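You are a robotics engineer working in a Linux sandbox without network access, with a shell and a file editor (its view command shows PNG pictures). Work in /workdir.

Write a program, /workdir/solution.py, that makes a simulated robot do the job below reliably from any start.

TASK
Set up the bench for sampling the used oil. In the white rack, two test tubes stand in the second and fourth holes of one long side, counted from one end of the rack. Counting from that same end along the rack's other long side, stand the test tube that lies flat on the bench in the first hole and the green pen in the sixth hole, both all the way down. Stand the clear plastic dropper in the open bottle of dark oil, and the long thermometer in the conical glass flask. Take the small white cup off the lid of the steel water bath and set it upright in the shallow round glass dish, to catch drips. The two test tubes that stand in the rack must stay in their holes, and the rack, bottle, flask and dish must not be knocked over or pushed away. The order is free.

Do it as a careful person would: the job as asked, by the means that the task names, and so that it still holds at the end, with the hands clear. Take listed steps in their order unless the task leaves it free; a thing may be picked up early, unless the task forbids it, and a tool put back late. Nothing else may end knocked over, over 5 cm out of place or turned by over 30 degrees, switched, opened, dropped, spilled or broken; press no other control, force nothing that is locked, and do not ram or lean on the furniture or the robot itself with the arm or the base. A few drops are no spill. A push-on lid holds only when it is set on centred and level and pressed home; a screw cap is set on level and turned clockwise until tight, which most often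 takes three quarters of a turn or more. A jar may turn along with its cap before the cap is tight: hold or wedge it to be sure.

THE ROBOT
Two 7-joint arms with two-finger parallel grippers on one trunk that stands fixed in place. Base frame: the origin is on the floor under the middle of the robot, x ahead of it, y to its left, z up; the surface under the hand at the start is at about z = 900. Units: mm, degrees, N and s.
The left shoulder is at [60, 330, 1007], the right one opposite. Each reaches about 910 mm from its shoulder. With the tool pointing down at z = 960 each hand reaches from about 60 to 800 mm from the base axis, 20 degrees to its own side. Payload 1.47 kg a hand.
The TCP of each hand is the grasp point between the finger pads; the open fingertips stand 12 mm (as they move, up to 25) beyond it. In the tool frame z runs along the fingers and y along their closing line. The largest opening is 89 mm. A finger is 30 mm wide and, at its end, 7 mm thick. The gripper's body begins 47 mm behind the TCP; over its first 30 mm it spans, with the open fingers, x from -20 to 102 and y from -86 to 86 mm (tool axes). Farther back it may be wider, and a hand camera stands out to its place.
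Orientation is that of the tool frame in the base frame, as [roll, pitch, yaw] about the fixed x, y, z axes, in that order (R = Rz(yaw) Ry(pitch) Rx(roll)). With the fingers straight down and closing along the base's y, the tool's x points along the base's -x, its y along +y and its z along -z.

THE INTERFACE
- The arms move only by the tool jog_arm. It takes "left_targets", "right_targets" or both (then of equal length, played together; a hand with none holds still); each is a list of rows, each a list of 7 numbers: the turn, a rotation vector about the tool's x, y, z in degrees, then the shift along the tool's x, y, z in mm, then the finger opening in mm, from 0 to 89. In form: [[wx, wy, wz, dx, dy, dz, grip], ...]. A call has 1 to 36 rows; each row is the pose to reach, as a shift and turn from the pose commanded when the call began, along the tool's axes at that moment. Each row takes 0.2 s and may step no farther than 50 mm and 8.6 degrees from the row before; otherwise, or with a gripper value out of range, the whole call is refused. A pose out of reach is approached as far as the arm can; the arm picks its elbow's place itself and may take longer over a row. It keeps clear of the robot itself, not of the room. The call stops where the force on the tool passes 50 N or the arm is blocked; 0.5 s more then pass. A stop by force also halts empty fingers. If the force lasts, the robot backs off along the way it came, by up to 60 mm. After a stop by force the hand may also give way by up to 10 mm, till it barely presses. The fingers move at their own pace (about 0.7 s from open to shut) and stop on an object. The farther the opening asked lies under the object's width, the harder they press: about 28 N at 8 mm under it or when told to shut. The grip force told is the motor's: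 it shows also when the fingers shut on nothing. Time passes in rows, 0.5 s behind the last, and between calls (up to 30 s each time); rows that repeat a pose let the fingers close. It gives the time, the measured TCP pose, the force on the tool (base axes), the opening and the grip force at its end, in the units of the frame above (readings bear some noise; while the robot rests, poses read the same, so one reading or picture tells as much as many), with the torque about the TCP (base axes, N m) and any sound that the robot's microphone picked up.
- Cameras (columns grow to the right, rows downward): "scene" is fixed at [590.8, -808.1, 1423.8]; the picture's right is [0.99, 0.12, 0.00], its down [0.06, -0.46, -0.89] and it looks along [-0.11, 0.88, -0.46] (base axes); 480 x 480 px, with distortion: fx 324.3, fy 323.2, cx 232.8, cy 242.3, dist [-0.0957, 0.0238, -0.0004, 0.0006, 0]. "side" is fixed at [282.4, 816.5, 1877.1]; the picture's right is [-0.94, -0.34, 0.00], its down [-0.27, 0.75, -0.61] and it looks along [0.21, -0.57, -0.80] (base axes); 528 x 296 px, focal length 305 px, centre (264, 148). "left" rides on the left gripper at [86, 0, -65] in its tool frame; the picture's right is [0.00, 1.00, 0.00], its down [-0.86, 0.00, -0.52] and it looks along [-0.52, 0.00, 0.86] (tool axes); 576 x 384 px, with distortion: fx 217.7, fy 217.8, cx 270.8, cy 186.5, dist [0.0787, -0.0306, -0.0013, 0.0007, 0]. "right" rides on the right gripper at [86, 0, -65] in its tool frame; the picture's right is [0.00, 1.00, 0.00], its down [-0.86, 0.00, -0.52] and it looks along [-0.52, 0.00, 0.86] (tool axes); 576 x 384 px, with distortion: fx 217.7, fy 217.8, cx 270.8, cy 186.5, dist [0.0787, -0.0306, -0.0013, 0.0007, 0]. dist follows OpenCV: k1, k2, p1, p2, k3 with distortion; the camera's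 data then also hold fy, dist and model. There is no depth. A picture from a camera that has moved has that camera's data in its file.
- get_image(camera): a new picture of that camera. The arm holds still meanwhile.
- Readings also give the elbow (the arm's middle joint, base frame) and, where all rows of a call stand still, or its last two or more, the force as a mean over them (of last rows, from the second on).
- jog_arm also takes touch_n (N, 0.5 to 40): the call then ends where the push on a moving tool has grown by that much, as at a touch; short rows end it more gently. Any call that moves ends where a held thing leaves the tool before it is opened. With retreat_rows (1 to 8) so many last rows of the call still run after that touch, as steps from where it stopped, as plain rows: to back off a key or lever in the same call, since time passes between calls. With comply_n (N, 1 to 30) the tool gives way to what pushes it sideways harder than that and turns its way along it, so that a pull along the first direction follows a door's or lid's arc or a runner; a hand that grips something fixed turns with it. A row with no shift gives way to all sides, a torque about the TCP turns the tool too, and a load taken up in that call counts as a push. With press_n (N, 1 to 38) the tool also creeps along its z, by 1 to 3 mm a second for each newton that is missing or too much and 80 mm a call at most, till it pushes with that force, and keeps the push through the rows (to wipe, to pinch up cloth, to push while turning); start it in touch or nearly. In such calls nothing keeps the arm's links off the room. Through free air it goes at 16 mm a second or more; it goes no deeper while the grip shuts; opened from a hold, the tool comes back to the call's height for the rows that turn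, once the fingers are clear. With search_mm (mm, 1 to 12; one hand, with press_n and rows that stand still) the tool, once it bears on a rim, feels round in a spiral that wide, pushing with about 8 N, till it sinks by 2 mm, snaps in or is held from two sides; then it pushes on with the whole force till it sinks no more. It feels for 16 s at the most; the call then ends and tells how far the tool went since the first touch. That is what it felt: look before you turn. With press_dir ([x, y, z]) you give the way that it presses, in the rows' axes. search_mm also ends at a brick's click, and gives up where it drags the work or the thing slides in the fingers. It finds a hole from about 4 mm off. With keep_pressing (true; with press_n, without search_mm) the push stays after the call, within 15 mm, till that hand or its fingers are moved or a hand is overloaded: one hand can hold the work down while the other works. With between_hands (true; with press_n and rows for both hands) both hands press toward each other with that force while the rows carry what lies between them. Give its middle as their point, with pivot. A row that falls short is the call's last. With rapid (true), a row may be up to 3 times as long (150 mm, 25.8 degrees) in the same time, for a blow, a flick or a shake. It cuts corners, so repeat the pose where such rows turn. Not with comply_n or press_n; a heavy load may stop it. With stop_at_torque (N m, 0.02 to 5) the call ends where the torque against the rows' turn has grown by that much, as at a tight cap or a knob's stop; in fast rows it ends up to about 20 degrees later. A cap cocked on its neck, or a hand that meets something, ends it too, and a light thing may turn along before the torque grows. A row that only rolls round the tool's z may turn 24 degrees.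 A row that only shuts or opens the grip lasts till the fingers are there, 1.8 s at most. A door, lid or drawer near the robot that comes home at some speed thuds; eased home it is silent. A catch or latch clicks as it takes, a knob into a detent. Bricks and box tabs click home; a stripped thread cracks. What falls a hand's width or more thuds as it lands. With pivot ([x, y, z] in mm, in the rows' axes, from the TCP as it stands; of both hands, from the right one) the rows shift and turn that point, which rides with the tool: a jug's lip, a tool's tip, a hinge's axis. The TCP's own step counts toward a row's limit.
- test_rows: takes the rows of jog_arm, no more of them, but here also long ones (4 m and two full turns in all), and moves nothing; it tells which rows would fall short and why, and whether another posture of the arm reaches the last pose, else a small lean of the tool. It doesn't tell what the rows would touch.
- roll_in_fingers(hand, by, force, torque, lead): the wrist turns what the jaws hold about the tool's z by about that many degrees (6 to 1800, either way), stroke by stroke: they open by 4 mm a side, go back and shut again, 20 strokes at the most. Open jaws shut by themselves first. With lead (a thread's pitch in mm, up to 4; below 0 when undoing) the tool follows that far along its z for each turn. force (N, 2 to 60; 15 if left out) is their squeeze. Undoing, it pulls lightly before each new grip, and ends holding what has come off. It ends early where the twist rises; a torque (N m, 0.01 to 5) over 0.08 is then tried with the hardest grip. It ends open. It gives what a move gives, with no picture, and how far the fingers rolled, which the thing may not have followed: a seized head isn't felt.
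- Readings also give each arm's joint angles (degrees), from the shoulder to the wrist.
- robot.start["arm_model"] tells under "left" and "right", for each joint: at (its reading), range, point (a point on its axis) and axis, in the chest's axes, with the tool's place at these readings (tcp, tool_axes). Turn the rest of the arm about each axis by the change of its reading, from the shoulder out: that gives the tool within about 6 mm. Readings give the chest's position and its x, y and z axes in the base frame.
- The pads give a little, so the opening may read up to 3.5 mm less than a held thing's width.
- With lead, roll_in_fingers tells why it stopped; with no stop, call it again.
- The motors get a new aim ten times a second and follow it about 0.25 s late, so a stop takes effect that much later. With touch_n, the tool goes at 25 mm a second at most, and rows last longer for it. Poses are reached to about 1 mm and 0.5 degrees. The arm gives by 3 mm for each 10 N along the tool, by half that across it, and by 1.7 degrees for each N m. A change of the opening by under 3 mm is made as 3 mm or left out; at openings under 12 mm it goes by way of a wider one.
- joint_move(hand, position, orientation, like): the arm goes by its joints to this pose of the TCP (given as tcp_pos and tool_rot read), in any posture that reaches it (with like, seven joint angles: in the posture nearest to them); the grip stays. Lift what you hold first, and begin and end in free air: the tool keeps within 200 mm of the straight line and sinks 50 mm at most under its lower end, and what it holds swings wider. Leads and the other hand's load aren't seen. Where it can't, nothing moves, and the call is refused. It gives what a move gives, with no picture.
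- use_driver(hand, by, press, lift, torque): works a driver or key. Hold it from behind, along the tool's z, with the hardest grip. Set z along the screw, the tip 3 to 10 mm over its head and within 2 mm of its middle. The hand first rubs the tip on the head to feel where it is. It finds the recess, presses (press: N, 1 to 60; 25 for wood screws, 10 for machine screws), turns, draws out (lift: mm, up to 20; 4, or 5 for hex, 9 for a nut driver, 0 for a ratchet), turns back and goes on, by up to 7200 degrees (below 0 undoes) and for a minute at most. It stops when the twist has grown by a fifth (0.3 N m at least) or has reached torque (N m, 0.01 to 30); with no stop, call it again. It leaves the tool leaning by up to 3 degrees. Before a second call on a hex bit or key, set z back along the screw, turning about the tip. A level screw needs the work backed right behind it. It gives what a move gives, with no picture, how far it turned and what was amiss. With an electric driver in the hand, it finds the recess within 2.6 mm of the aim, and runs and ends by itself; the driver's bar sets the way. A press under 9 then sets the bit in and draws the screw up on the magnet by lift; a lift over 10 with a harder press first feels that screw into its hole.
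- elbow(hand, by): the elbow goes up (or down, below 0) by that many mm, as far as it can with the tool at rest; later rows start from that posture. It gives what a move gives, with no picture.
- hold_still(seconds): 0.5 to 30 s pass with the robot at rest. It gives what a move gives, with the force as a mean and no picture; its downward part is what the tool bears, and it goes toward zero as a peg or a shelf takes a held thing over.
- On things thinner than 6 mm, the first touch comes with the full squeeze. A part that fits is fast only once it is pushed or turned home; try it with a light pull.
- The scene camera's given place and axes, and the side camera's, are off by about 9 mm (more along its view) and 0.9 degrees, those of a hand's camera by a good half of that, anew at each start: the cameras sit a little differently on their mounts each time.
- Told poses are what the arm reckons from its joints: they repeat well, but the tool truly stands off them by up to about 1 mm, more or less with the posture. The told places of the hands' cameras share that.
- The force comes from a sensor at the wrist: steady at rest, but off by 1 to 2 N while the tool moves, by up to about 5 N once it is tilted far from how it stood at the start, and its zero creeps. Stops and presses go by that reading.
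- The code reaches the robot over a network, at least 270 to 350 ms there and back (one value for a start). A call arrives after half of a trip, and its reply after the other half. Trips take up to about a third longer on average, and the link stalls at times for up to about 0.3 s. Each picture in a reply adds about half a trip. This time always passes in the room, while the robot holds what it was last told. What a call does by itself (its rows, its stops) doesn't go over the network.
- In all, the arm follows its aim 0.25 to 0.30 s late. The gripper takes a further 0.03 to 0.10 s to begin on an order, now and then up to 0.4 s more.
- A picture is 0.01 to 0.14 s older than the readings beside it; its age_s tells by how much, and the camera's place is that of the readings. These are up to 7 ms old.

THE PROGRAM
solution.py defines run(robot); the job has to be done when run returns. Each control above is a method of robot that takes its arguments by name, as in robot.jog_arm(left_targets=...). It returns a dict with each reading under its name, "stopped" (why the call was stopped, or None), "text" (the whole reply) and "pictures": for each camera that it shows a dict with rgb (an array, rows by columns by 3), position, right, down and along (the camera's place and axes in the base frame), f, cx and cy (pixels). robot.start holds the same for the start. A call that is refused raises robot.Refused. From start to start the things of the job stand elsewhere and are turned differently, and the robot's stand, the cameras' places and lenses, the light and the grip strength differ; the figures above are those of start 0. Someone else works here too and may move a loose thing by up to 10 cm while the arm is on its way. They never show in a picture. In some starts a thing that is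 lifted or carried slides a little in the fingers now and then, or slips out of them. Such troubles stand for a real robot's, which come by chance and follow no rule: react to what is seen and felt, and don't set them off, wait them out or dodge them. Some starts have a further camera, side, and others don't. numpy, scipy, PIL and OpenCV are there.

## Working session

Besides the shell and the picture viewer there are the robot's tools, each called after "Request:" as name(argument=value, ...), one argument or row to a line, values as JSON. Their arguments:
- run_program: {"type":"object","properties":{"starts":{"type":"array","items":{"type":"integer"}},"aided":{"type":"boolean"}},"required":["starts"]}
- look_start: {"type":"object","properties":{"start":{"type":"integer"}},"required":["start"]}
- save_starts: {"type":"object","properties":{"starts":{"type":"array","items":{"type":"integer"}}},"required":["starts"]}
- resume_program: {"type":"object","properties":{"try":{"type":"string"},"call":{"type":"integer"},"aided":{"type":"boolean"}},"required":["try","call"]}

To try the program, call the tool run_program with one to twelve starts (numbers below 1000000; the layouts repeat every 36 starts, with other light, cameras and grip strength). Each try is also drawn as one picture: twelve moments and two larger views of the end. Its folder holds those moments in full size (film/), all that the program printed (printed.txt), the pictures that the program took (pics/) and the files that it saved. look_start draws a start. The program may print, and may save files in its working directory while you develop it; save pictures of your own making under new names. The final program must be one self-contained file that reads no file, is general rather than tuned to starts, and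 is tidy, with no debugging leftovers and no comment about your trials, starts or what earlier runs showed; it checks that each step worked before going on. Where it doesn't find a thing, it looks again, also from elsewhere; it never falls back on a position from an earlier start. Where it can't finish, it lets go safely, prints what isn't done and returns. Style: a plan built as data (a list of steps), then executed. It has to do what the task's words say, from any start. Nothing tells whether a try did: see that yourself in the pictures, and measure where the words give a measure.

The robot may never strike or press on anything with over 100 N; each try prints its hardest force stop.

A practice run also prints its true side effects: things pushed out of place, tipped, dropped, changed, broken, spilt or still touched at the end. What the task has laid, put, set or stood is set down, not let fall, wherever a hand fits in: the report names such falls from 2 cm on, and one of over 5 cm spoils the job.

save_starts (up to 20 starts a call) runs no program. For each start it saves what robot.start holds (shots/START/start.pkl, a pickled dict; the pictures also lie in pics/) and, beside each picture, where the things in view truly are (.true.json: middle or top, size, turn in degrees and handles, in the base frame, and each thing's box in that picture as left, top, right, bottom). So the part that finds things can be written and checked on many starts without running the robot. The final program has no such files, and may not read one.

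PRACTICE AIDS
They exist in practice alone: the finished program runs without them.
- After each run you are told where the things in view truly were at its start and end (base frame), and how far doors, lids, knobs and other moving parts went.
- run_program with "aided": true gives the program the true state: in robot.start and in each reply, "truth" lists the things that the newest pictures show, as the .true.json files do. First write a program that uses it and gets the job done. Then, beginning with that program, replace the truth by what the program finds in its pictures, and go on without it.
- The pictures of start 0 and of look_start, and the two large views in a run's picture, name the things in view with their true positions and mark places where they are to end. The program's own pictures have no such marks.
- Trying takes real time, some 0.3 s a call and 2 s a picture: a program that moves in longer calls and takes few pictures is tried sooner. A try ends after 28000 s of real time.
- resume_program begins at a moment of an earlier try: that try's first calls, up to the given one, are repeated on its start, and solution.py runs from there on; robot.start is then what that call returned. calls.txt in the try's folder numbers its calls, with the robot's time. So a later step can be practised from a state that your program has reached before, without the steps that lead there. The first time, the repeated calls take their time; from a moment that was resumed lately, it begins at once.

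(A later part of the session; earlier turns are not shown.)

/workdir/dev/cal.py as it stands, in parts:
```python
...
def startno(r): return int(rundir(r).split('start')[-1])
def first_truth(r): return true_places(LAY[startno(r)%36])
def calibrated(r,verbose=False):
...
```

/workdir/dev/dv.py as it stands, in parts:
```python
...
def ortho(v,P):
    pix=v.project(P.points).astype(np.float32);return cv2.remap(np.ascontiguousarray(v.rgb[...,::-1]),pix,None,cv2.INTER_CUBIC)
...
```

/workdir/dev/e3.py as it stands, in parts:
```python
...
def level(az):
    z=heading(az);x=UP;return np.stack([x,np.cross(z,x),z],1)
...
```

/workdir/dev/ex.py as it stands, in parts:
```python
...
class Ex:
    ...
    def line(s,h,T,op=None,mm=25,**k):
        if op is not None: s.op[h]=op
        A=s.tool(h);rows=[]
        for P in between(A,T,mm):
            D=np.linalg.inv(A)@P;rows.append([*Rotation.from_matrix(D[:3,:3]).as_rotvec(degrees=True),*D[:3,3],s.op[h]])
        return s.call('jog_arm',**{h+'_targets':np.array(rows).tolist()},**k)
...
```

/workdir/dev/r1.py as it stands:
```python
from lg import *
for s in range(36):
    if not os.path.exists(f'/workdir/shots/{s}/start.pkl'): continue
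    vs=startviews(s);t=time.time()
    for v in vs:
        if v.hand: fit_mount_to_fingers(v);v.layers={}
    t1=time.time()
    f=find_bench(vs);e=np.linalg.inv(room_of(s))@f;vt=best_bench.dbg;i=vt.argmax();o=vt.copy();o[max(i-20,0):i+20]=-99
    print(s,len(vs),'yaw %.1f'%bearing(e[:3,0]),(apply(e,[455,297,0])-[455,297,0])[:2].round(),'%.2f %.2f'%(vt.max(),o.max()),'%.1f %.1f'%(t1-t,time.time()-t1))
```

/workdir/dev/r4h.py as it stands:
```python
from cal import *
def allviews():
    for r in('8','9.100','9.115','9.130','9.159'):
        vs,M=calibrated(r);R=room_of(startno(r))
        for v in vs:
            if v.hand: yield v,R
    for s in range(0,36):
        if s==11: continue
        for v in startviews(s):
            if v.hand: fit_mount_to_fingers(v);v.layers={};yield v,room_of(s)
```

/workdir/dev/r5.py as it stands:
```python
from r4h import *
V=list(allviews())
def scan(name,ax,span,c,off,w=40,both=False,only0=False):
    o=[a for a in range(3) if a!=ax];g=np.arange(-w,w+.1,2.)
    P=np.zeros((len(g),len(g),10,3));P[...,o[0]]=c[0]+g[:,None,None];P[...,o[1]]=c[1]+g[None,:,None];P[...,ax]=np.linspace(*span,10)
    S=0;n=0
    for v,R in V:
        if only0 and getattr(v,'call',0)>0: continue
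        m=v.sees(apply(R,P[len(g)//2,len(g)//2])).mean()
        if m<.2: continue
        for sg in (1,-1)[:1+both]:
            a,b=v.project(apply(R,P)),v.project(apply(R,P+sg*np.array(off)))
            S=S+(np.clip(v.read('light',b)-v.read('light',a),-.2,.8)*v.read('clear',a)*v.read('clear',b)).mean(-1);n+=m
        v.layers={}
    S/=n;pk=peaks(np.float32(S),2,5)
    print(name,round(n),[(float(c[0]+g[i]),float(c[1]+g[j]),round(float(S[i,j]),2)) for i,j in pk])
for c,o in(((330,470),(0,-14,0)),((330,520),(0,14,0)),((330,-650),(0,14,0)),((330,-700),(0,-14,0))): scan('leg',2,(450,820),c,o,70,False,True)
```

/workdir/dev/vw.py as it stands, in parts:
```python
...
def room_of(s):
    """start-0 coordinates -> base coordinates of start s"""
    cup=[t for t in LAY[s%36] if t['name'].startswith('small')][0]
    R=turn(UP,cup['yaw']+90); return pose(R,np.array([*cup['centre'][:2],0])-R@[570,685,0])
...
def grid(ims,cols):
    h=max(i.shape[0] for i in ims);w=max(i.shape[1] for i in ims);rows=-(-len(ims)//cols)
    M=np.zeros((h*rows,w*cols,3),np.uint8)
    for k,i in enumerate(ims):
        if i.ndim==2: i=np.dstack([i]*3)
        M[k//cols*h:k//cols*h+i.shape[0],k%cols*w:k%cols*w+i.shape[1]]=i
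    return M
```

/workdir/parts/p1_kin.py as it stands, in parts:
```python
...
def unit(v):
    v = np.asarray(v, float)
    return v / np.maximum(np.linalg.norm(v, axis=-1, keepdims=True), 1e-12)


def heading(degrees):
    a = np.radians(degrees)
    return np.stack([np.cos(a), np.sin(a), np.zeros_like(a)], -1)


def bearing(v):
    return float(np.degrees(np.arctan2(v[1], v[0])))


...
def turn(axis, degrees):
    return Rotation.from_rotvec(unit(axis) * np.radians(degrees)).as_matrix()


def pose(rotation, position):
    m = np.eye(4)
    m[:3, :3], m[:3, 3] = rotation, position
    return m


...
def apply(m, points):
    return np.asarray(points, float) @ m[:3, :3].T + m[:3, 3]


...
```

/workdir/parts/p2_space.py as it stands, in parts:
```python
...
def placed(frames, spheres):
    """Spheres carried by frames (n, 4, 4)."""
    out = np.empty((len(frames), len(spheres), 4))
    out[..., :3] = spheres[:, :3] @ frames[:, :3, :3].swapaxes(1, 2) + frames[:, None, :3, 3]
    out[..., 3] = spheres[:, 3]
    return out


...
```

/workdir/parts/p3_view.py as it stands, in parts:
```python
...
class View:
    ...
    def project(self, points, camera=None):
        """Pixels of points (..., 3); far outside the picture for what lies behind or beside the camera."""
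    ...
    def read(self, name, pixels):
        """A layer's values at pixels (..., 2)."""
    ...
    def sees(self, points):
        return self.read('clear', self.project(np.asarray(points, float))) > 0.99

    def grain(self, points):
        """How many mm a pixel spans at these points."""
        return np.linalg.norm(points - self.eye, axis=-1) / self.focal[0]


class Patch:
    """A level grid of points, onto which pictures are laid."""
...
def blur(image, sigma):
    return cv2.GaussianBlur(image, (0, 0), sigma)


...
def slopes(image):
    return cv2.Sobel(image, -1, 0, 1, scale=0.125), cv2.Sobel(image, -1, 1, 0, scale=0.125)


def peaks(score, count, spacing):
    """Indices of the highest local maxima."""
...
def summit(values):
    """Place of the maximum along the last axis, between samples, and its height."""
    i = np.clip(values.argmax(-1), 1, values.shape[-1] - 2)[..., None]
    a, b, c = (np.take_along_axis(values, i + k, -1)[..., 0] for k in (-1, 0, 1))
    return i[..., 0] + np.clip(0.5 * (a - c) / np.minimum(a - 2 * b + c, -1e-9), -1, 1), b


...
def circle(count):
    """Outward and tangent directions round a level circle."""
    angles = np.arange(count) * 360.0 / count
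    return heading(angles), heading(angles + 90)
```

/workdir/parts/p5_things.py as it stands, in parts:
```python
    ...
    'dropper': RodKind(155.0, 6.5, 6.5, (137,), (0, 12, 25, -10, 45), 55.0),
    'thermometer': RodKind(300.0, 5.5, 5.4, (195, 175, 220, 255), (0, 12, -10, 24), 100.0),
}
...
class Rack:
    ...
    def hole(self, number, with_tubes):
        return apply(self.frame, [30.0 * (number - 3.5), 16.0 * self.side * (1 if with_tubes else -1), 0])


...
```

View /workdir/dev/a.png

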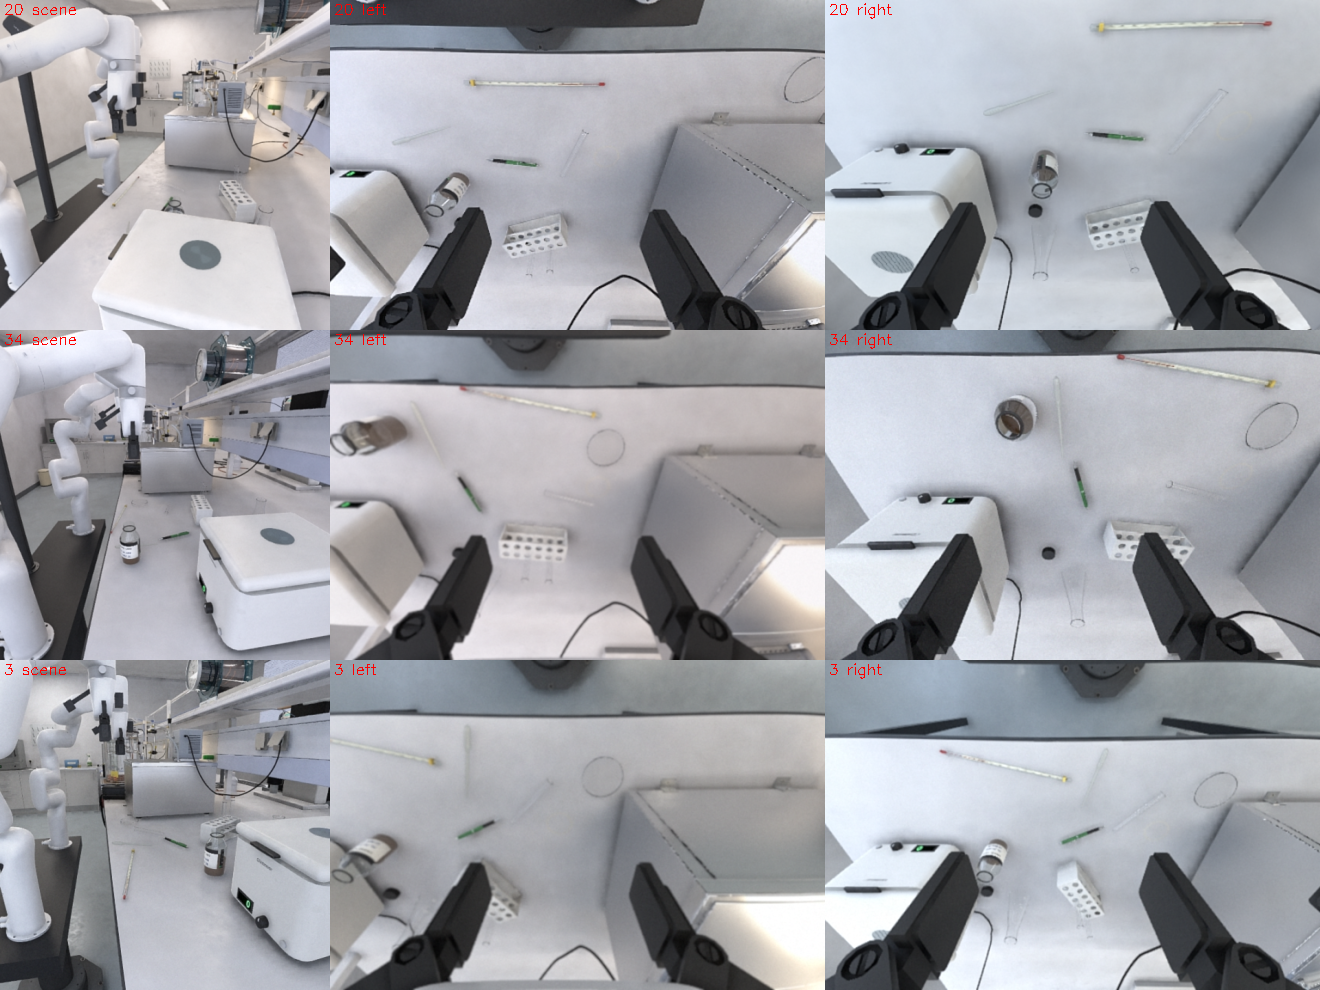

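```bash
cd /workdir/dev; sed -i '/^for c,o in/d' r5.py; cat >> r5.py <<'E'
scan('handle',1,(-560,-500),(585,1060),(16,0,0),40,True)
scan('handle end',2,(1050,1060),(585,-495),(0,20,0),30,False)
scan('disc',0,(745,765),(-555,1076),(0,50,0),30,True)
scan('bath rim',0,(480,680),(297,1165),(0,-10,-10),30,False)
E
python r5.py
```

```text
handle 77 [(587.0, 1066.0, 0.7), (595.0, 1058.0, 0.59)]
handle end 33 [(597.0, -519.0, 0.39), (595.0, -509.0, 0.33)]
disc 33 [(-539.0, 1080.0, 0.28), (-529.0, 1082.0, 0.25)]
bath rim 21 [(303.0, 1181.0, 0.1), (293.0, 1191.0, 0.07)]
```

```bash
cd /workdir/dev; cat > ../parts/p81_bench.py <<'E'
# ---------------------------------------------------------------- finding the bench

# Dark lines of the furniture (bench frame): from, to, and the way to the brighter ground beside them.
FOOT_LINES = (((480, 297, 906), (880, 297, 906), (0, -16, 0)), ((620, -410, 904), (860, -410, 904), (0, 16, 0)))
LANDMARKS = (*FOOT_LINES, ((340, -756, 896), (560, -756, 896), (0, 10, 0)),
             ((335, 885, 930), (540, 830, 930), (0, -90, 0)), ((587, -565, 1066), (587, -500, 1066), (16, 0, 0)),
             *(((355, y, 300), (355, y, 800), (-25, side, 0)) for y in (520, -705) for side in (-45, 45)))
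BATH_EDGES = (((460, 300, 912), (900, 300, 912)), ((455, 297, 1180), (900, 297, 1180)), ((458, 300, 912), (458, 300, 1180)),
              ((898, 299, 912), (898, 299, 1180)), ((455, 297, 1180), (455, 720, 1180)), ((455, 722, 1180), (655, 722, 1180)))


def furniture_line(frames, start, end):
    points = placed(frames, np.linspace([*start, 0], [*end, 0], 16))[..., :3]
    return points, unit(points[:, -1:] - points[:, :1])


def line_contrast(view, frames, start, end, beside):
    """How much darker than its side a line of the furniture shows, for each of the bench's frames (n, 4, 4)."""
    points, tangents = furniture_line(frames, start, end)
    across = unit(np.cross(tangents, view.eye - points))
    across *= np.sign(across @ frames[0, :3, :3] @ beside)[..., None] * np.linalg.norm(beside)
    dark, bright = view.project(points), view.project(points + across)
    contrast = np.clip(view.read('light', bright) - view.read('light', dark), -0.25, 0.4)
    hidden = start[2] < 800 and apply(np.linalg.inv(frames[0]), view.eye)[0] > BENCH_EDGE - 20
    return (contrast * view.read('clear', dark) * view.read('clear', bright)).mean(1) * (not hidden)


def edge_evidence(view, points, tangents):
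    """How clearly a picture has edges at these points and along these directions, from -1 to 1."""
    pixels = view.project(points)
    run = unit(view.project(points + tangents) - pixels)
    slope = view.read('slope', pixels)
    across, lengthwise = slope[..., 0] * run[..., 1] - slope[..., 1] * run[..., 0], (slope * run).sum(-1)
    return (np.abs(across) - np.abs(lengthwise)) / (np.linalg.norm(slope, axis=-1) + 0.015) * view.read('clear', pixels)


def front_edge(views):
    """The turn and the distance of the longest straight step from dark to bright at the bench's level."""
    patch = Patch((300, 0, BENCH_Z), (1300, 1700), 5.0)
    di = dj = 0.0
    for view in views:
        light, cover = patch.lay(view, 'light')
        a, b = slopes(blur(light, 1.5))
        worth = cv2.erode(cover, np.ones((7, 7))) / (np.hypot(a, b) + 0.06) * (1.0 if view.hand else 0.3)
        di, dj = di + a * worth, dj + b * worth
    flat, best = patch.points[..., :2].reshape(-1, 2), (-np.inf, 0, 0)
    for yaw in np.arange(-70.0, 70.1, 0.25):
        inward, lengthwise = heading(yaw)[:2], heading(yaw + 90)[:2]
        votes = (di * inward[0] + dj * inward[1] - np.abs(di * lengthwise[0] + dj * lengthwise[1])).ravel()
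        sums = np.histogram(flat @ inward, 140, (0, 700), weights=votes)[0]
        where, height = summit(ndimage.gaussian_filter1d(sums, 1.0))
        best = max(best, (height, yaw, 5 * where + 2.5))
    return best[1:]


def find_bench(views, earlier=None):
    """The bench's frame: its front edge gives the turn and the distance, the landmarks the place along it.

    With an earlier finding, it is only refined."""
    yaw, distance = front_edge(views)
    rotation = turn(UP, yaw)
    if earlier is None:
        shifts = np.arange(-700.0, 700.0, 4.0)
    else:
        shifts = (apply(earlier, [600, 0, 0]) @ rotation)[1] + np.arange(-30.0, 30.0, 2.0)
    frames = np.array([pose(rotation, rotation @ [distance - BENCH_EDGE, y, 0]) for y in shifts])
    votes = sum(line_contrast(view, frames, *line) for view in views if view.hand for line in LANDMARKS)
    if earlier is None:
        edges = sum(edge_evidence(view, *furniture_line(frames, *edge)).mean(1) for view in views for edge in BATH_EDGES)
        votes += 0.4 * ndimage.gaussian_filter1d(edges, 4.0)
    find_bench.dbg = votes
    return frames[ndimage.gaussian_filter1d(votes, 1.5).argmax()]
E
sed -i 's/best_bench.dbg/find_bench.dbg/' r1.py; python r1.py | cut -d' ' -f1,4- | awk '{$NF="";$(NF-1)="";printf "%s | ", $0; if(NR%3==0) print ""}'; cat > r7.py <<'E'
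from cal import *
for r in('8','9.100','9.115','9.130','9.159'):
    vs,M=calibrated(r);R=room_of(startno(r));f=find_bench([v for v in vs if v.call==0]);g=find_bench([v for v in vs if v.hand and (v.call==0 or 'survey' in v.tag)],f)
    for x in(f,g):
        e=np.linalg.inv(R)@x;print(r,'yaw %.1f'%bearing(e[:3,0]),(apply(e,[455,297,0])-[455,297,0])[:2].round(),end=' ')
    print()
E
python r7.py
```

```text
0 0.0 [1. 0.] 3.66 1.49   | 1 -0.2 [ 2. -4.] 3.53 0.94   | 2 -0.2 [ 1. -4.] 4.86 1.80   | 
3 -0.5 [0. 0.] 2.45 0.87   | 4 -0.2 [-1. -2.] 4.24 1.83   | 5 0.0 [ 2. -4.] 4.81 2.74   | 
6 0.0 [-1. 0.] 3.61 1.86   | 7 0.0 [-2. 2.] 4.82 2.07   | 8 0.0 [-3. 6.] 4.81 2.58   | 
9 0.0 [-1. 2.] 4.65 1.48   | 10 -0.5 [ 5. -6.] 4.28 1.73   | 12 -0.2 [ 2. -0.] 3.82 1.82   | 
13 0.2 [-3. -2.] 4.49 2.04   | 14 0.0 [3. 0.] 4.49 1.18   | 15 -1.3 [4. 7.] 3.17 0.22   | 
16 -0.8 [7. 3.] 2.81 0.71   | 17 -0.2 [2. 4.] 4.02 1.31   | 18 0.0 [2. 6.] 2.80 0.96   | 
19 -0.2 [3. 2.] 3.39 0.91   | 20 -0.2 [5. 2.] 2.43 0.44   | 21 -0.5 [-1. -2.] 4.09 1.05   | 
22 0.0 [1. 0.] 3.45 1.76   | 23 0.0 [-2. 0.] 4.21 1.91   | 24 0.0 [-1. -2.] 3.32 1.45   | 
25 0.0 [-0. 0.] 3.24 1.18   | 26 0.0 [ 2. -0.] 3.32 1.03   | 27 0.0 [-2. 0.] 5.21 2.57   | 
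28 -0.2 [3. 0.] 4.55 1.80   | 29 0.0 [-1. 4.] 4.65 1.27   | 30 0.0 [-0. -2.] 4.64 1.70   | 
31 0.0 [ 2. -6.] 3.98 1.59   | 32 -0.7 [1. 1.] 2.73 0.79   | 33 -0.2 [-0. -0.] 4.36 0.82   | 
34 0.0 [2. 2.] 1.78 0.47   | 35 0.2 [ 1. -4.] 4.22 1.33   | 8 yaw 0.0 [-0.  6.] 8 yaw -0.2 [1. 3.] 
9.100 yaw 0.0 [-2. -2.] 9.100 yaw 0.0 [3. 0.] 
9.115 yaw -0.2 [ 1. -0.] 9.115 yaw -0.2 [1. 2.] 
9.130 yaw 0.0 [-1.  0.] 9.130 yaw -0.2 [3. 1.] 
9.159 yaw -0.0 [-5. -2.] 9.159 yaw -0.0 [1. 2.] 
```

```bash
cd /workdir/dev; cat > s1.py <<'E'
from cal import *
name=sys.argv[1];ims=[];L=RODS[name].length
for r in sys.argv[2:]:
    vs,M=calibrated(r);rod=first_truth(r)[name];P=Patch(rod.at(L/2),(L+50,50),0.7,bearing(rod.axis));n=0
    c=[v for v in vs if v.hand and (v.call==0 or 'survey' in v.tag) and v.sees(rod.at(np.array([0,L/2,L]))).all()]
    for v in sorted(c,key=lambda v:v.grain(rod.at(L/2)))[:6]:
        l,cov=P.lay(v,'light');d=l-blur(l,25);im=np.dstack([u8(d.T,-.12,.12)]*3)
        e=(v.eye-rod.at(L/2));cv2.putText(im,f"{r} {e@P.axes[0]:.0f} {e@P.axes[1]:.0f} {e[2]:.0f}",(2,10),0,.36,(0,0,255));ims.append(im);n+=1
    ims+=[ims[0]*0]*(6-n)
cv2.imwrite('a.png' if name[0] in 'tp' else 'b.png',grid(ims,6))
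E
python s1.py 'test tube' 8 9.100 9.115 9.130 9.159; python s1.py dropper 8 9.100 9.115 9.130 9.159; python -c "
import cv2,numpy as np
a,b=cv2.imread('a.png'),cv2.imread('b.png');w=min(a.shape[1],b.shape[1]);cv2.imwrite('a.png',np.vstack([a[:,:w],b[:,:w]]))"
```

```text
Traceback (most recent call last):
  File "/workdir/dev/s1.py", line 8, in <module>
    e=(v.eye-rod.at(L/2));cv2.putText(im,f"{r} {e@P.axes[0]:.0f} {e@P.axes[1]:.0f} {e[2]:.0f}",(2,10),0,.36,(0,0,255));ims.append(im);n+=1
                          ~~~~~~~~~~~^^^^^^^^^^^^^^^^^^^^^^^^^^^^^^^^^^^^^^^^^^^^^^^^^^^^^^^^^^^^^^^^^^^^^^^^^^^^^^^^^
cv2.error: OpenCV(4.12.0) :-1: error: (-5:Bad argument) in function 'putText'
> Overload resolution failed:
>  - Layout of the output array img is incompatible with cv::Mat
>  - Expected Ptr<cv::UMat> for argument 'img'

Traceback (most recent call last):
  File "/workdir/dev/s1.py", line 8, in <module>
    e=(v.eye-rod.at(L/2));cv2.putText(im,f"{r} {e@P.axes[0]:.0f} {e@P.axes[1]:.0f} {e[2]:.0f}",(2,10),0,.36,(0,0,255));ims.append(im);n+=1
                          ~~~~~~~~~~~^^^^^^^^^^^^^^^^^^^^^^^^^^^^^^^^^^^^^^^^^^^^^^^^^^^^^^^^^^^^^^^^^^^^^^^^^^^^^^^^^
cv2.error: OpenCV(4.12.0) :-1: error: (-5:Bad argument) in function 'putText'
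> Overload resolution failed:
>  - Layout of the output array img is incompatible with cv::Mat
>  - Expected Ptr<cv::UMat> for argument 'img'
```

View /workdir/dev/a.png

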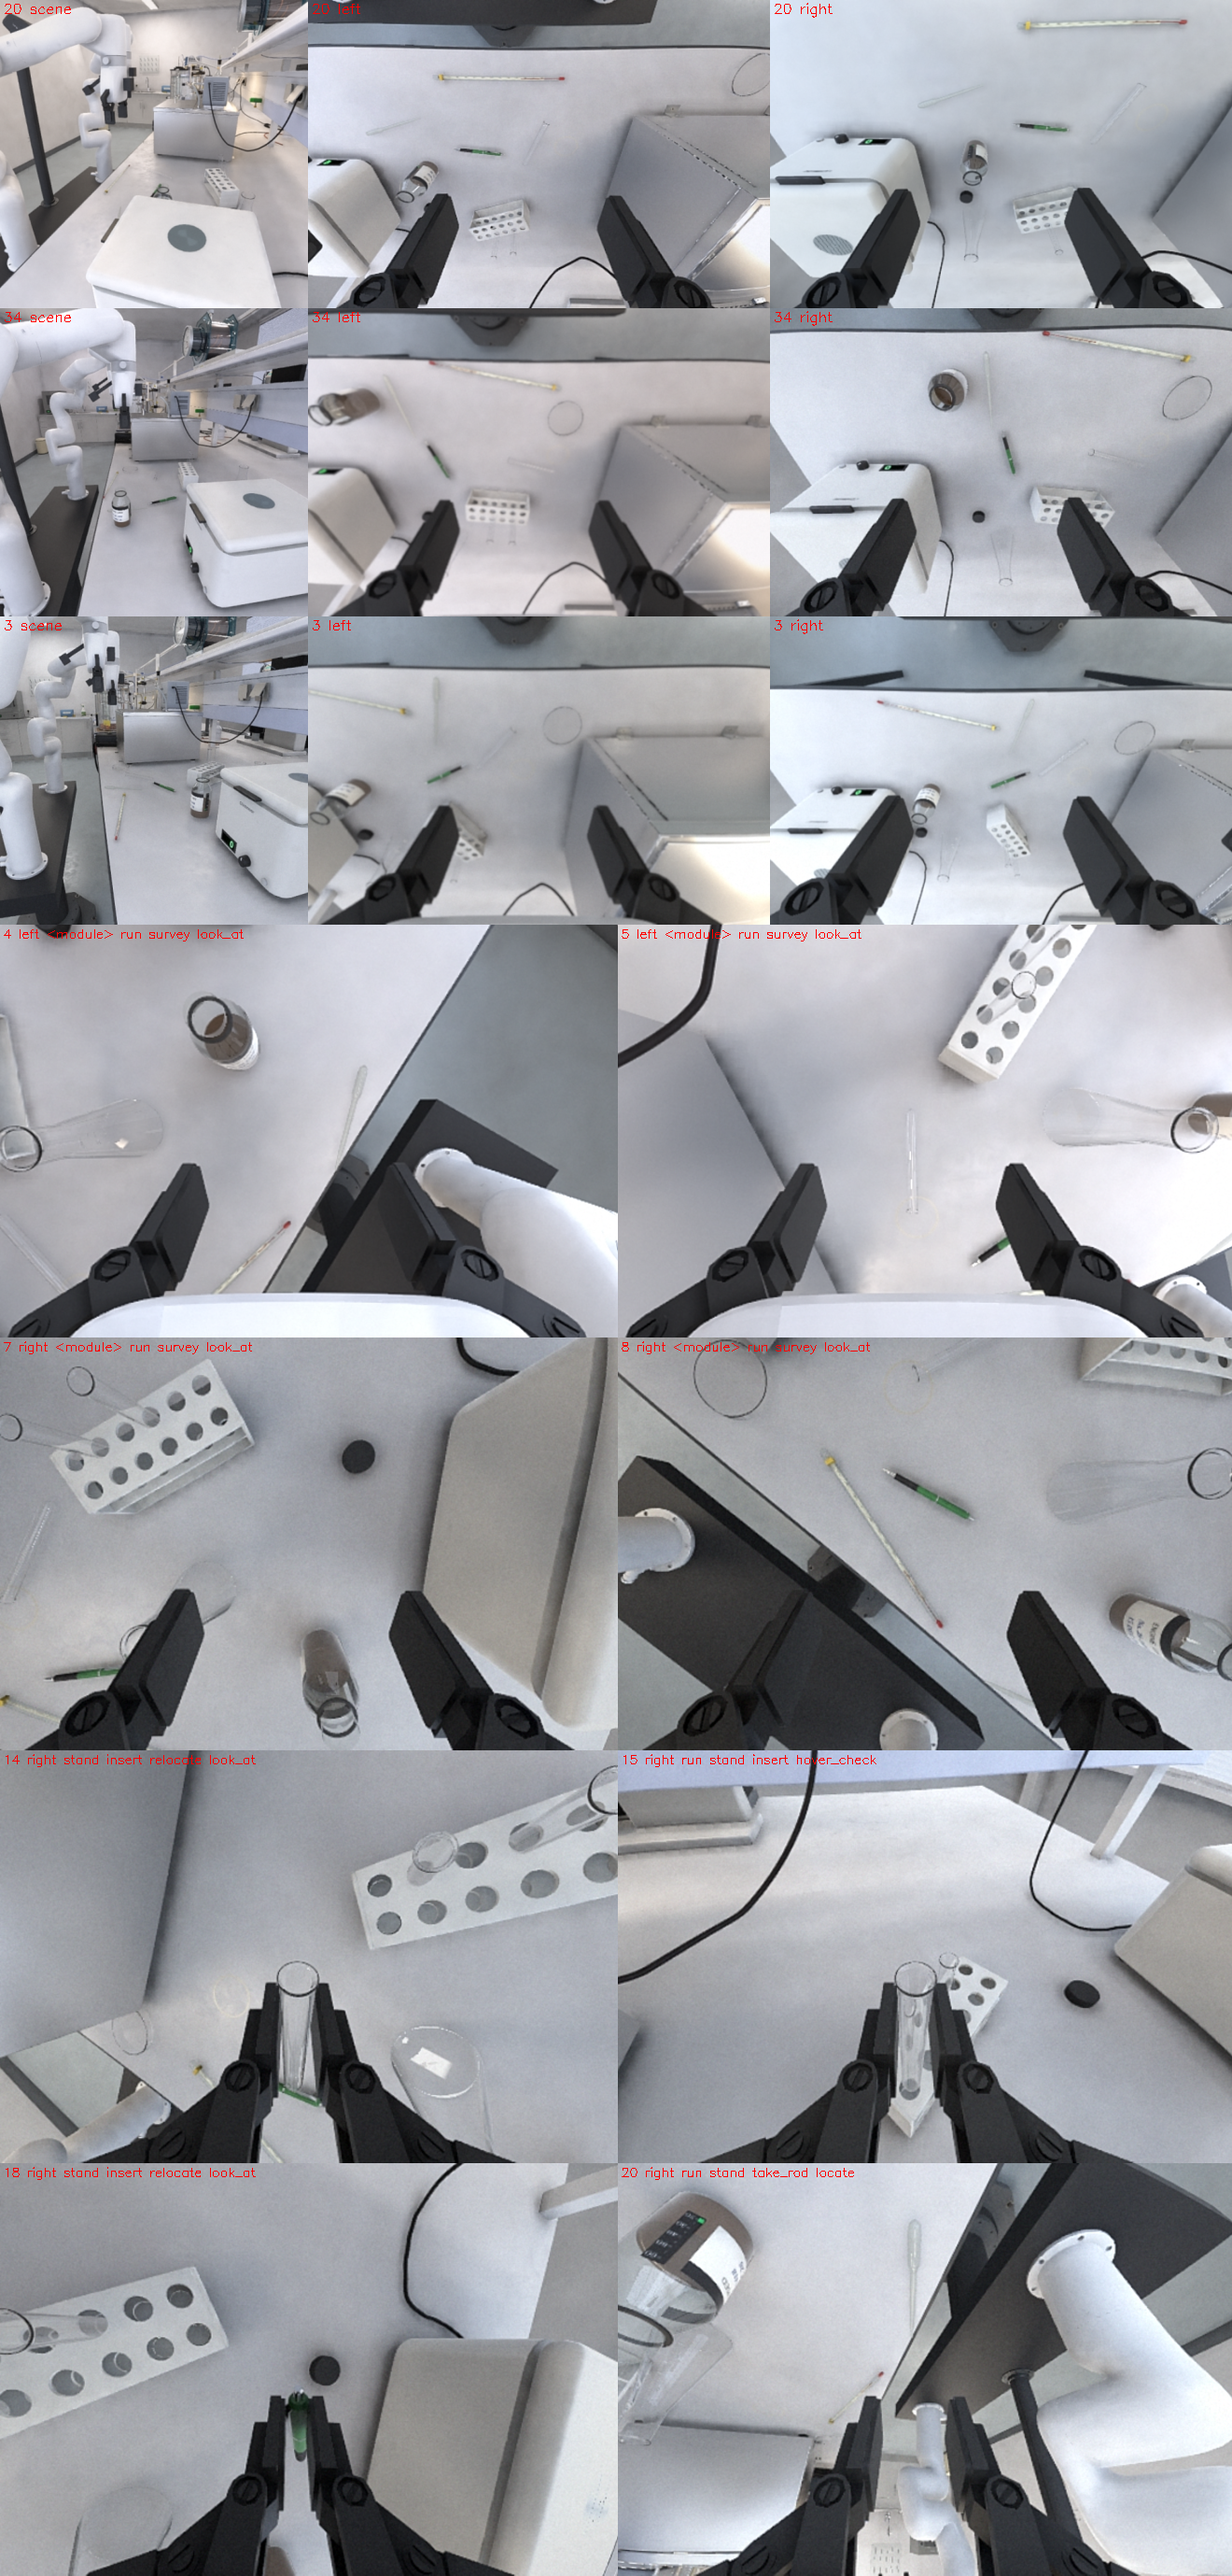

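```bash
cd /workdir/dev; sed -i 's/im=np.dstack(\[u8(d.T,-.12,.12)\]\*3)/im=np.ascontiguousarray(np.dstack([u8(d.T,-.12,.12)]*3))/' s1.py; python s1.py 'test tube' 8 9.100 9.115 9.130 9.159 && python s1.py dropper 8 9.100 9.115 9.130 9.159 && python -c "
import cv2,numpy as np
a,b=cv2.imread('a.png'),cv2.imread('b.png');w=min(a.shape[1],b.shape[1]);cv2.imwrite('a.png',np.vstack([a[:,:w],b[:,:w]]));print('ok')"
```

```text
ok
```

View /workdir/dev/a.png

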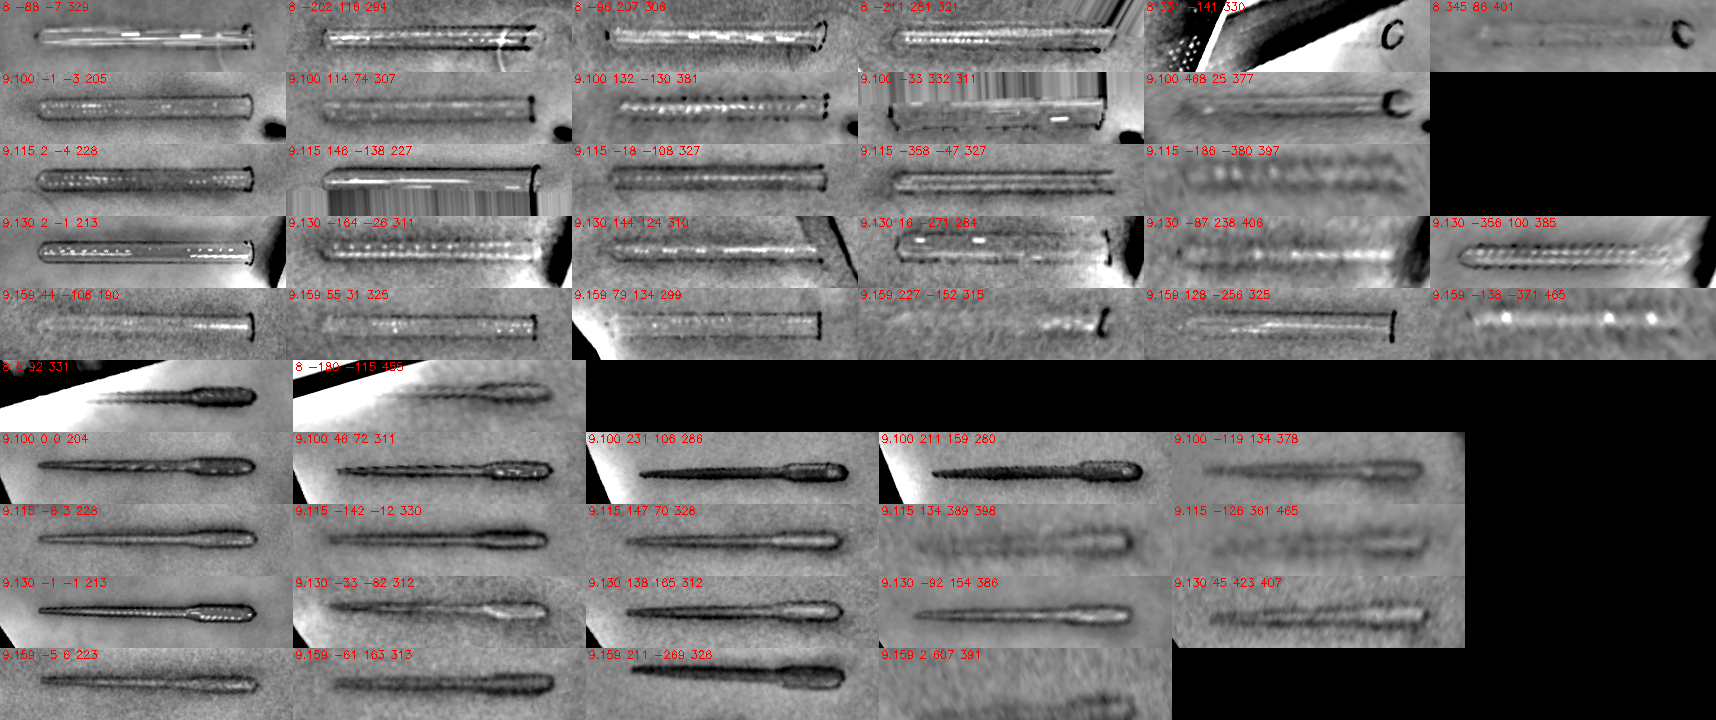

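```bash
cd /workdir/dev; cat > s2.py <<'E'
from cal import *
RS=('8','9.100','9.115','9.130','9.159');D={r:calibrated(r)[0] for r in RS};ims=[]
for name in RODS:
    L=RODS[name].length;S=0;N=0
    for r in RS:
        rod=first_truth(r)[name];P=Patch(rod.at(160),(350,36),0.25,bearing(rod.axis))
        for v in D[r]:
            if not(v.hand and 'survey' in v.tag): continue
            c,cov=P.lay(v,'colour');m=rod.at(L/2)
            if not v.sees(rod.at(np.array([0,L/2,L]))).all(): continue
            steep=(v.eye[2]-905)/np.linalg.norm(v.eye-m);w=cov[...,None]*steep**6/v.grain(m)**3
            bg=np.median(c[:,[0,1,2,-1,-2,-3]],1)[:,None];S=S+np.clip(c-bg,-2,.5)*w;N=N+w
    A=S/N;k=.15 if name in('test tube','dropper') else .5 if name[0]=='t' else 1.5
    im=np.ascontiguousarray(u8(A.transpose(1,0,2)[...,::-1],-k,k*.6))
    for u in range(0,310,10): x=int((u+15)/.25);cv2.line(im,(x,0),(x,8),(0,0,255));cv2.putText(im,str(u),(x-10,20),0,.35,(0,0,255))
    ims.append(im)
    for u in {'test tube':(40,100),'dropper':(15,45,80,130),'pen':(8,30,90),'thermometer':(6,40,150,283)}[name]:
        i=int((u+15)/.25);p=A[i-12:i+12].mean(0);p=(p+p[::-1])[72:120:4]/2
        print(name,u,'L',(p@[.3,.5,.2]*100).round().astype(int),'G',((p[:,1]-(p[:,0]+p[:,2])/2)*100).round().astype(int)[:7],'R-B',((p[:,0]-p[:,2])*100).round().astype(int)[:7])
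cv2.imwrite('a.png',np.vstack(ims))
E
python s2.py
```

```text
test tube 40 L [ 0  1  0 -2 -3 -3 -5 -6 -5 -3 -3 -2] G [0 0 0 0 0 0 0] R-B [1 1 1 1 1 0 0]
test tube 100 L [-2 -2 -2 -2 -2 -3 -5 -6 -4 -3 -2 -2] G [0 0 0 0 0 0 0] R-B [0 0 1 1 0 0 0]
pen 8 L [ -3  -6  -9 -12 -13 -13 -12 -11  -9  -8  -6  -5] G [0 0 0 0 0 0 0] R-B [1 1 1 1 1 0 0]
pen 30 L [-103 -101  -95  -84  -71  -53  -38  -27  -21  -16  -13  -11] G [0 0 0 0 0 0 0] R-B [3 2 2 1 1 0 1]
pen 90 L [-55 -55 -54 -51 -45 -38 -32 -27 -23 -19 -16 -14] G [36 35 32 28 22 16 10] R-B [-3 -3 -3 -3 -3 -2 -1]
dropper 15 L [-5 -5 -5 -5 -4 -3 -2 -2 -1 -1  0  0] G [1 1 1 0 0 0 0] R-B [1 1 0 0 0 0 0]
dropper 45 L [-5 -5 -7 -7 -6 -5 -3 -2 -1 -1  0  0] G [2 2 1 1 1 0 0] R-B [1 1 1 1 1 0 0]
dropper 80 L [-3 -4 -7 -8 -7 -5 -4 -3 -3 -2 -2 -1] G [2 2 1 1 1 0 0] R-B [2 2 2 1 1 0 0]
dropper 130 L [ -6  -6  -6  -8  -9 -10 -10  -8  -5  -4  -3  -2] G [2 2 2 2 2 1 1] R-B [2 1 1 1 1 1 0]
thermometer 6 L [-50 -48 -43 -33 -23 -15 -10  -8  -7  -6  -5  -4] G [-20 -18 -16 -12  -7  -4  -2] R-B [39 37 32 23 15  8  4]
thermometer 40 L [-18 -18 -16 -14 -13 -11  -9  -6  -5  -4  -3  -2] G [-1 -1 -1  0  0  0  0] R-B [4 4 3 2 1 0 0]
thermometer 150 L [  2   1  -3  -7 -10 -10  -9  -6  -5  -4  -3  -2] G [4 4 3 2 2 1 1] R-B [6 6 5 3 2 1 0]
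thermometer 283 L [-8 -8 -9 -9 -9 -9 -9 -8 -6 -4 -4 -3] G [14 14 13 12  9  7  5] R-B [45 44 42 37 31 24 17]
```

View /workdir/dev/a.png

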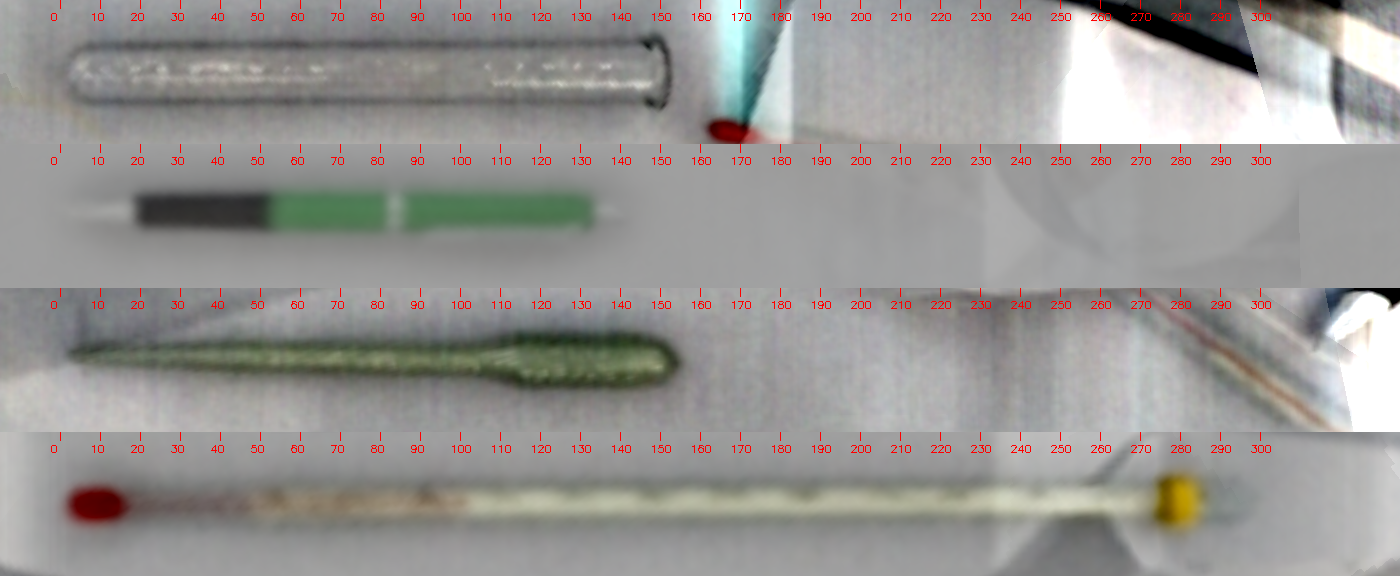

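```bash
cd /workdir/dev; cat > s3.py <<'E'
from cal import *
RS=('8','9.100','9.115','9.130','9.159');D={r:calibrated(r)[0] for r in RS};rows=[]
for name,R in(('bottle',15),('flask',17),('dish',43.5),('cup',15),('tube',9)):
    ims=[];S=[]
    for r in RS:
        T=first_truth(r);c=np.r_[T['rack'].hole(2,True)[:2],TUBE_TOP] if name=='tube' else T[name];P=Patch(c,max(R*2+36,0),(R*2+36)/100)
        vs=[v for v in D[r] if v.hand and('survey' in v.tag or (name=='cup' and 'set_cup' in v.tag and v.load is None)) and v.sees(c+R*circle(8)[0]).all()]
        vs=sorted(vs,key=lambda v:v.grain(c));vs=[vs[0],vs[len(vs)//2],vs[-1]]
        for v in vs:
            im=ortho(v,P).copy();e=v.eye-c;cv2.putText(im,f"{np.hypot(*e[:2]):.0f} {e[2]:.0f}",(2,10),0,.36,(0,0,255));ims.append(im[:100,:100])
            rr=np.arange(R-8,R+8.1,1);S.append(v.read('light',v.project(c+rr[:,None,None]*circle(40)[0])).mean(1))
    S=np.mean(S,0);print(name,R-8,((S-S[-1])*100).round().astype(int));rows+=ims
cv2.imwrite('a.png',grid(rows,15))
E
python s3.py && echo ok
```

```text
bottle 7 [-7 -9 -8 -6 -4 -2 -1 -2 -3 -2  0  2  3  2  0  0  0]
flask 9 [  0  -1  -1   0   0  -1  -4  -6  -8  -8 -10 -13 -12  -7  -2   0   0]
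dish 35.5 [ -1  -2  -2  -3  -5  -9 -12 -13 -11  -8  -4  -2  -1  -1  -1   0   0]
cup 7 [-36 -32 -26 -19 -11   0  13  19  13   2  -3  -4  -2  -1   0   0   0]
tube 1 [-2 -1  0  0  1  0  0  0  1  1  1  1  1  1  1  1  0]
ok
```

View /workdir/dev/a.png

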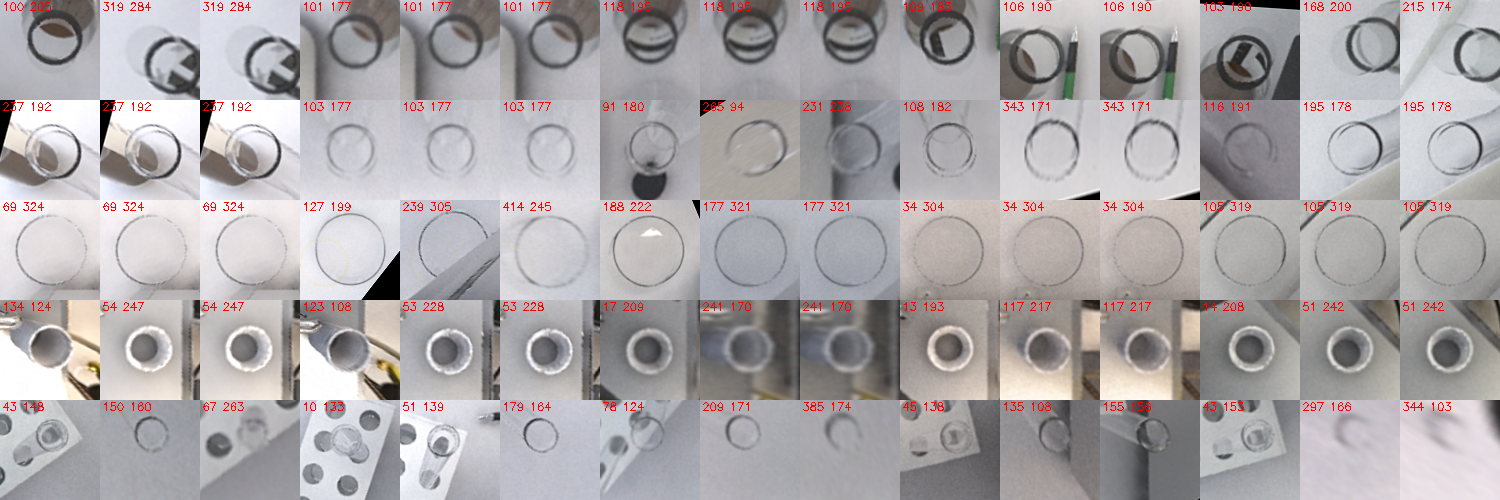

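```bash
cd /workdir/dev; cat > s4.py <<'E'
from cal import *
RS=('8','9.100','9.115','9.130','9.159');D={r:calibrated(r)[0] for r in RS};ims=[]
for name,R,z0,d,sg,sc in(('bottle',17,1020,5,1,.3),('flask',19,1043,3,1,.06),('dish',42,914,3,1,.06),('cup',14,1208,3,-1,.1)):
    zs=np.arange(-18,18.1,1);rs=np.arange(-6,6.1,.5);S=0;n=0;o=circle(32)[0]
    for r in RS:
        c=np.r_[first_truth(r)[name][:2],z0]
        for v in D[r]:
            if not v.hand or v.grain(c)>1.7 or v.sees(c+R*o).mean()<.7 or 'hover' in v.tag or (name=='cup' and (v.load is not None or 'set_cup' not in v.tag)): continue
            if not('survey' in v.tag or name=='cup' or 'relocate' in v.tag): continue
            L=[v.read('light',v.project(c+zs[:,None,None,None]*UP+(R+rs[None,:,None,None]+k)*o)) for k in(-d,0,d)]
            S=S+np.tanh(np.minimum(sg*(L[0]-L[1]),sg*(L[2]-L[1]))/sc).mean(-1);n+=1
    S/=n;print(name,n,[(z0+zs[i],R+rs[j],round(float(S[i,j]),2)) for i,j in peaks(np.float32(S),2,4)])
for r in RS:
    T=LAY[startno(r)%36];P=first_truth(r);print([(np.round(t['centre'][:2]-P['rack'].hole(2,True)[:2]),t['yaw'],t['tilt']) for t in T if t['name']=='test tube' and t['tilt']>45 and np.linalg.norm(t['centre'][:2]-P['rack'].hole(2,True)[:2])<20])
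print([t for t in LAY[0] if t['name'] not in NAMES and t['name']!='test tube'],set(t['name'] for l in LAY.values() for t in l) if isinstance(LAY,dict) else set(t['name'] for l in LAY if l for t in l))
E
python s4.py
```

```text
bottle 18 [(np.float64(1015.0), np.float64(18.0), 0.53), (np.float64(1019.0), np.float64(17.5), 0.34)]
flask 20 [(np.float64(1041.0), np.float64(16.5), 0.29), (np.float64(1044.0), np.float64(18.0), 0.01)]
dish 13 [(np.float64(912.0), np.float64(42.5), 0.41), (np.float64(908.0), np.float64(43.0), 0.25)]
cup 10 [(np.float64(1207.0), np.float64(13.5), 0.56), (np.float64(1203.0), np.float64(14.0), 0.3)]
[(array([-5.,  1.]), 179.0, 92)]
[(array([-4., -1.]), -145.0, 92)]
[(array([-5., -1.]), -166.0, 92)]
[(array([-4.,  3.]), 158.0, 92)]
[(array([-4.,  3.]), 160.0, 92)]
[{'name': 'rk', 'top': [641.0, -69.0, 904.0], 'size': [4.0, 4.0], 'yaw': -87.0}, {'name': 'rk', 'top': [633.0, 81.0, 904.0], 'size': [4.0, 4.0], 'yaw': -87.0}] {'warming bath cord', 'pen', 'centrifuge lid', 'used engine oil bottle', 'warming bath return hose', 'test tube', 'small white cup', 'petri dish', 'steel bath lid', 'lab thermometer', 'rotameter valve', 'air pump knob', 'air pump', 'rk', 'test tube rack', 'conical flask', 'dropper'}
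```

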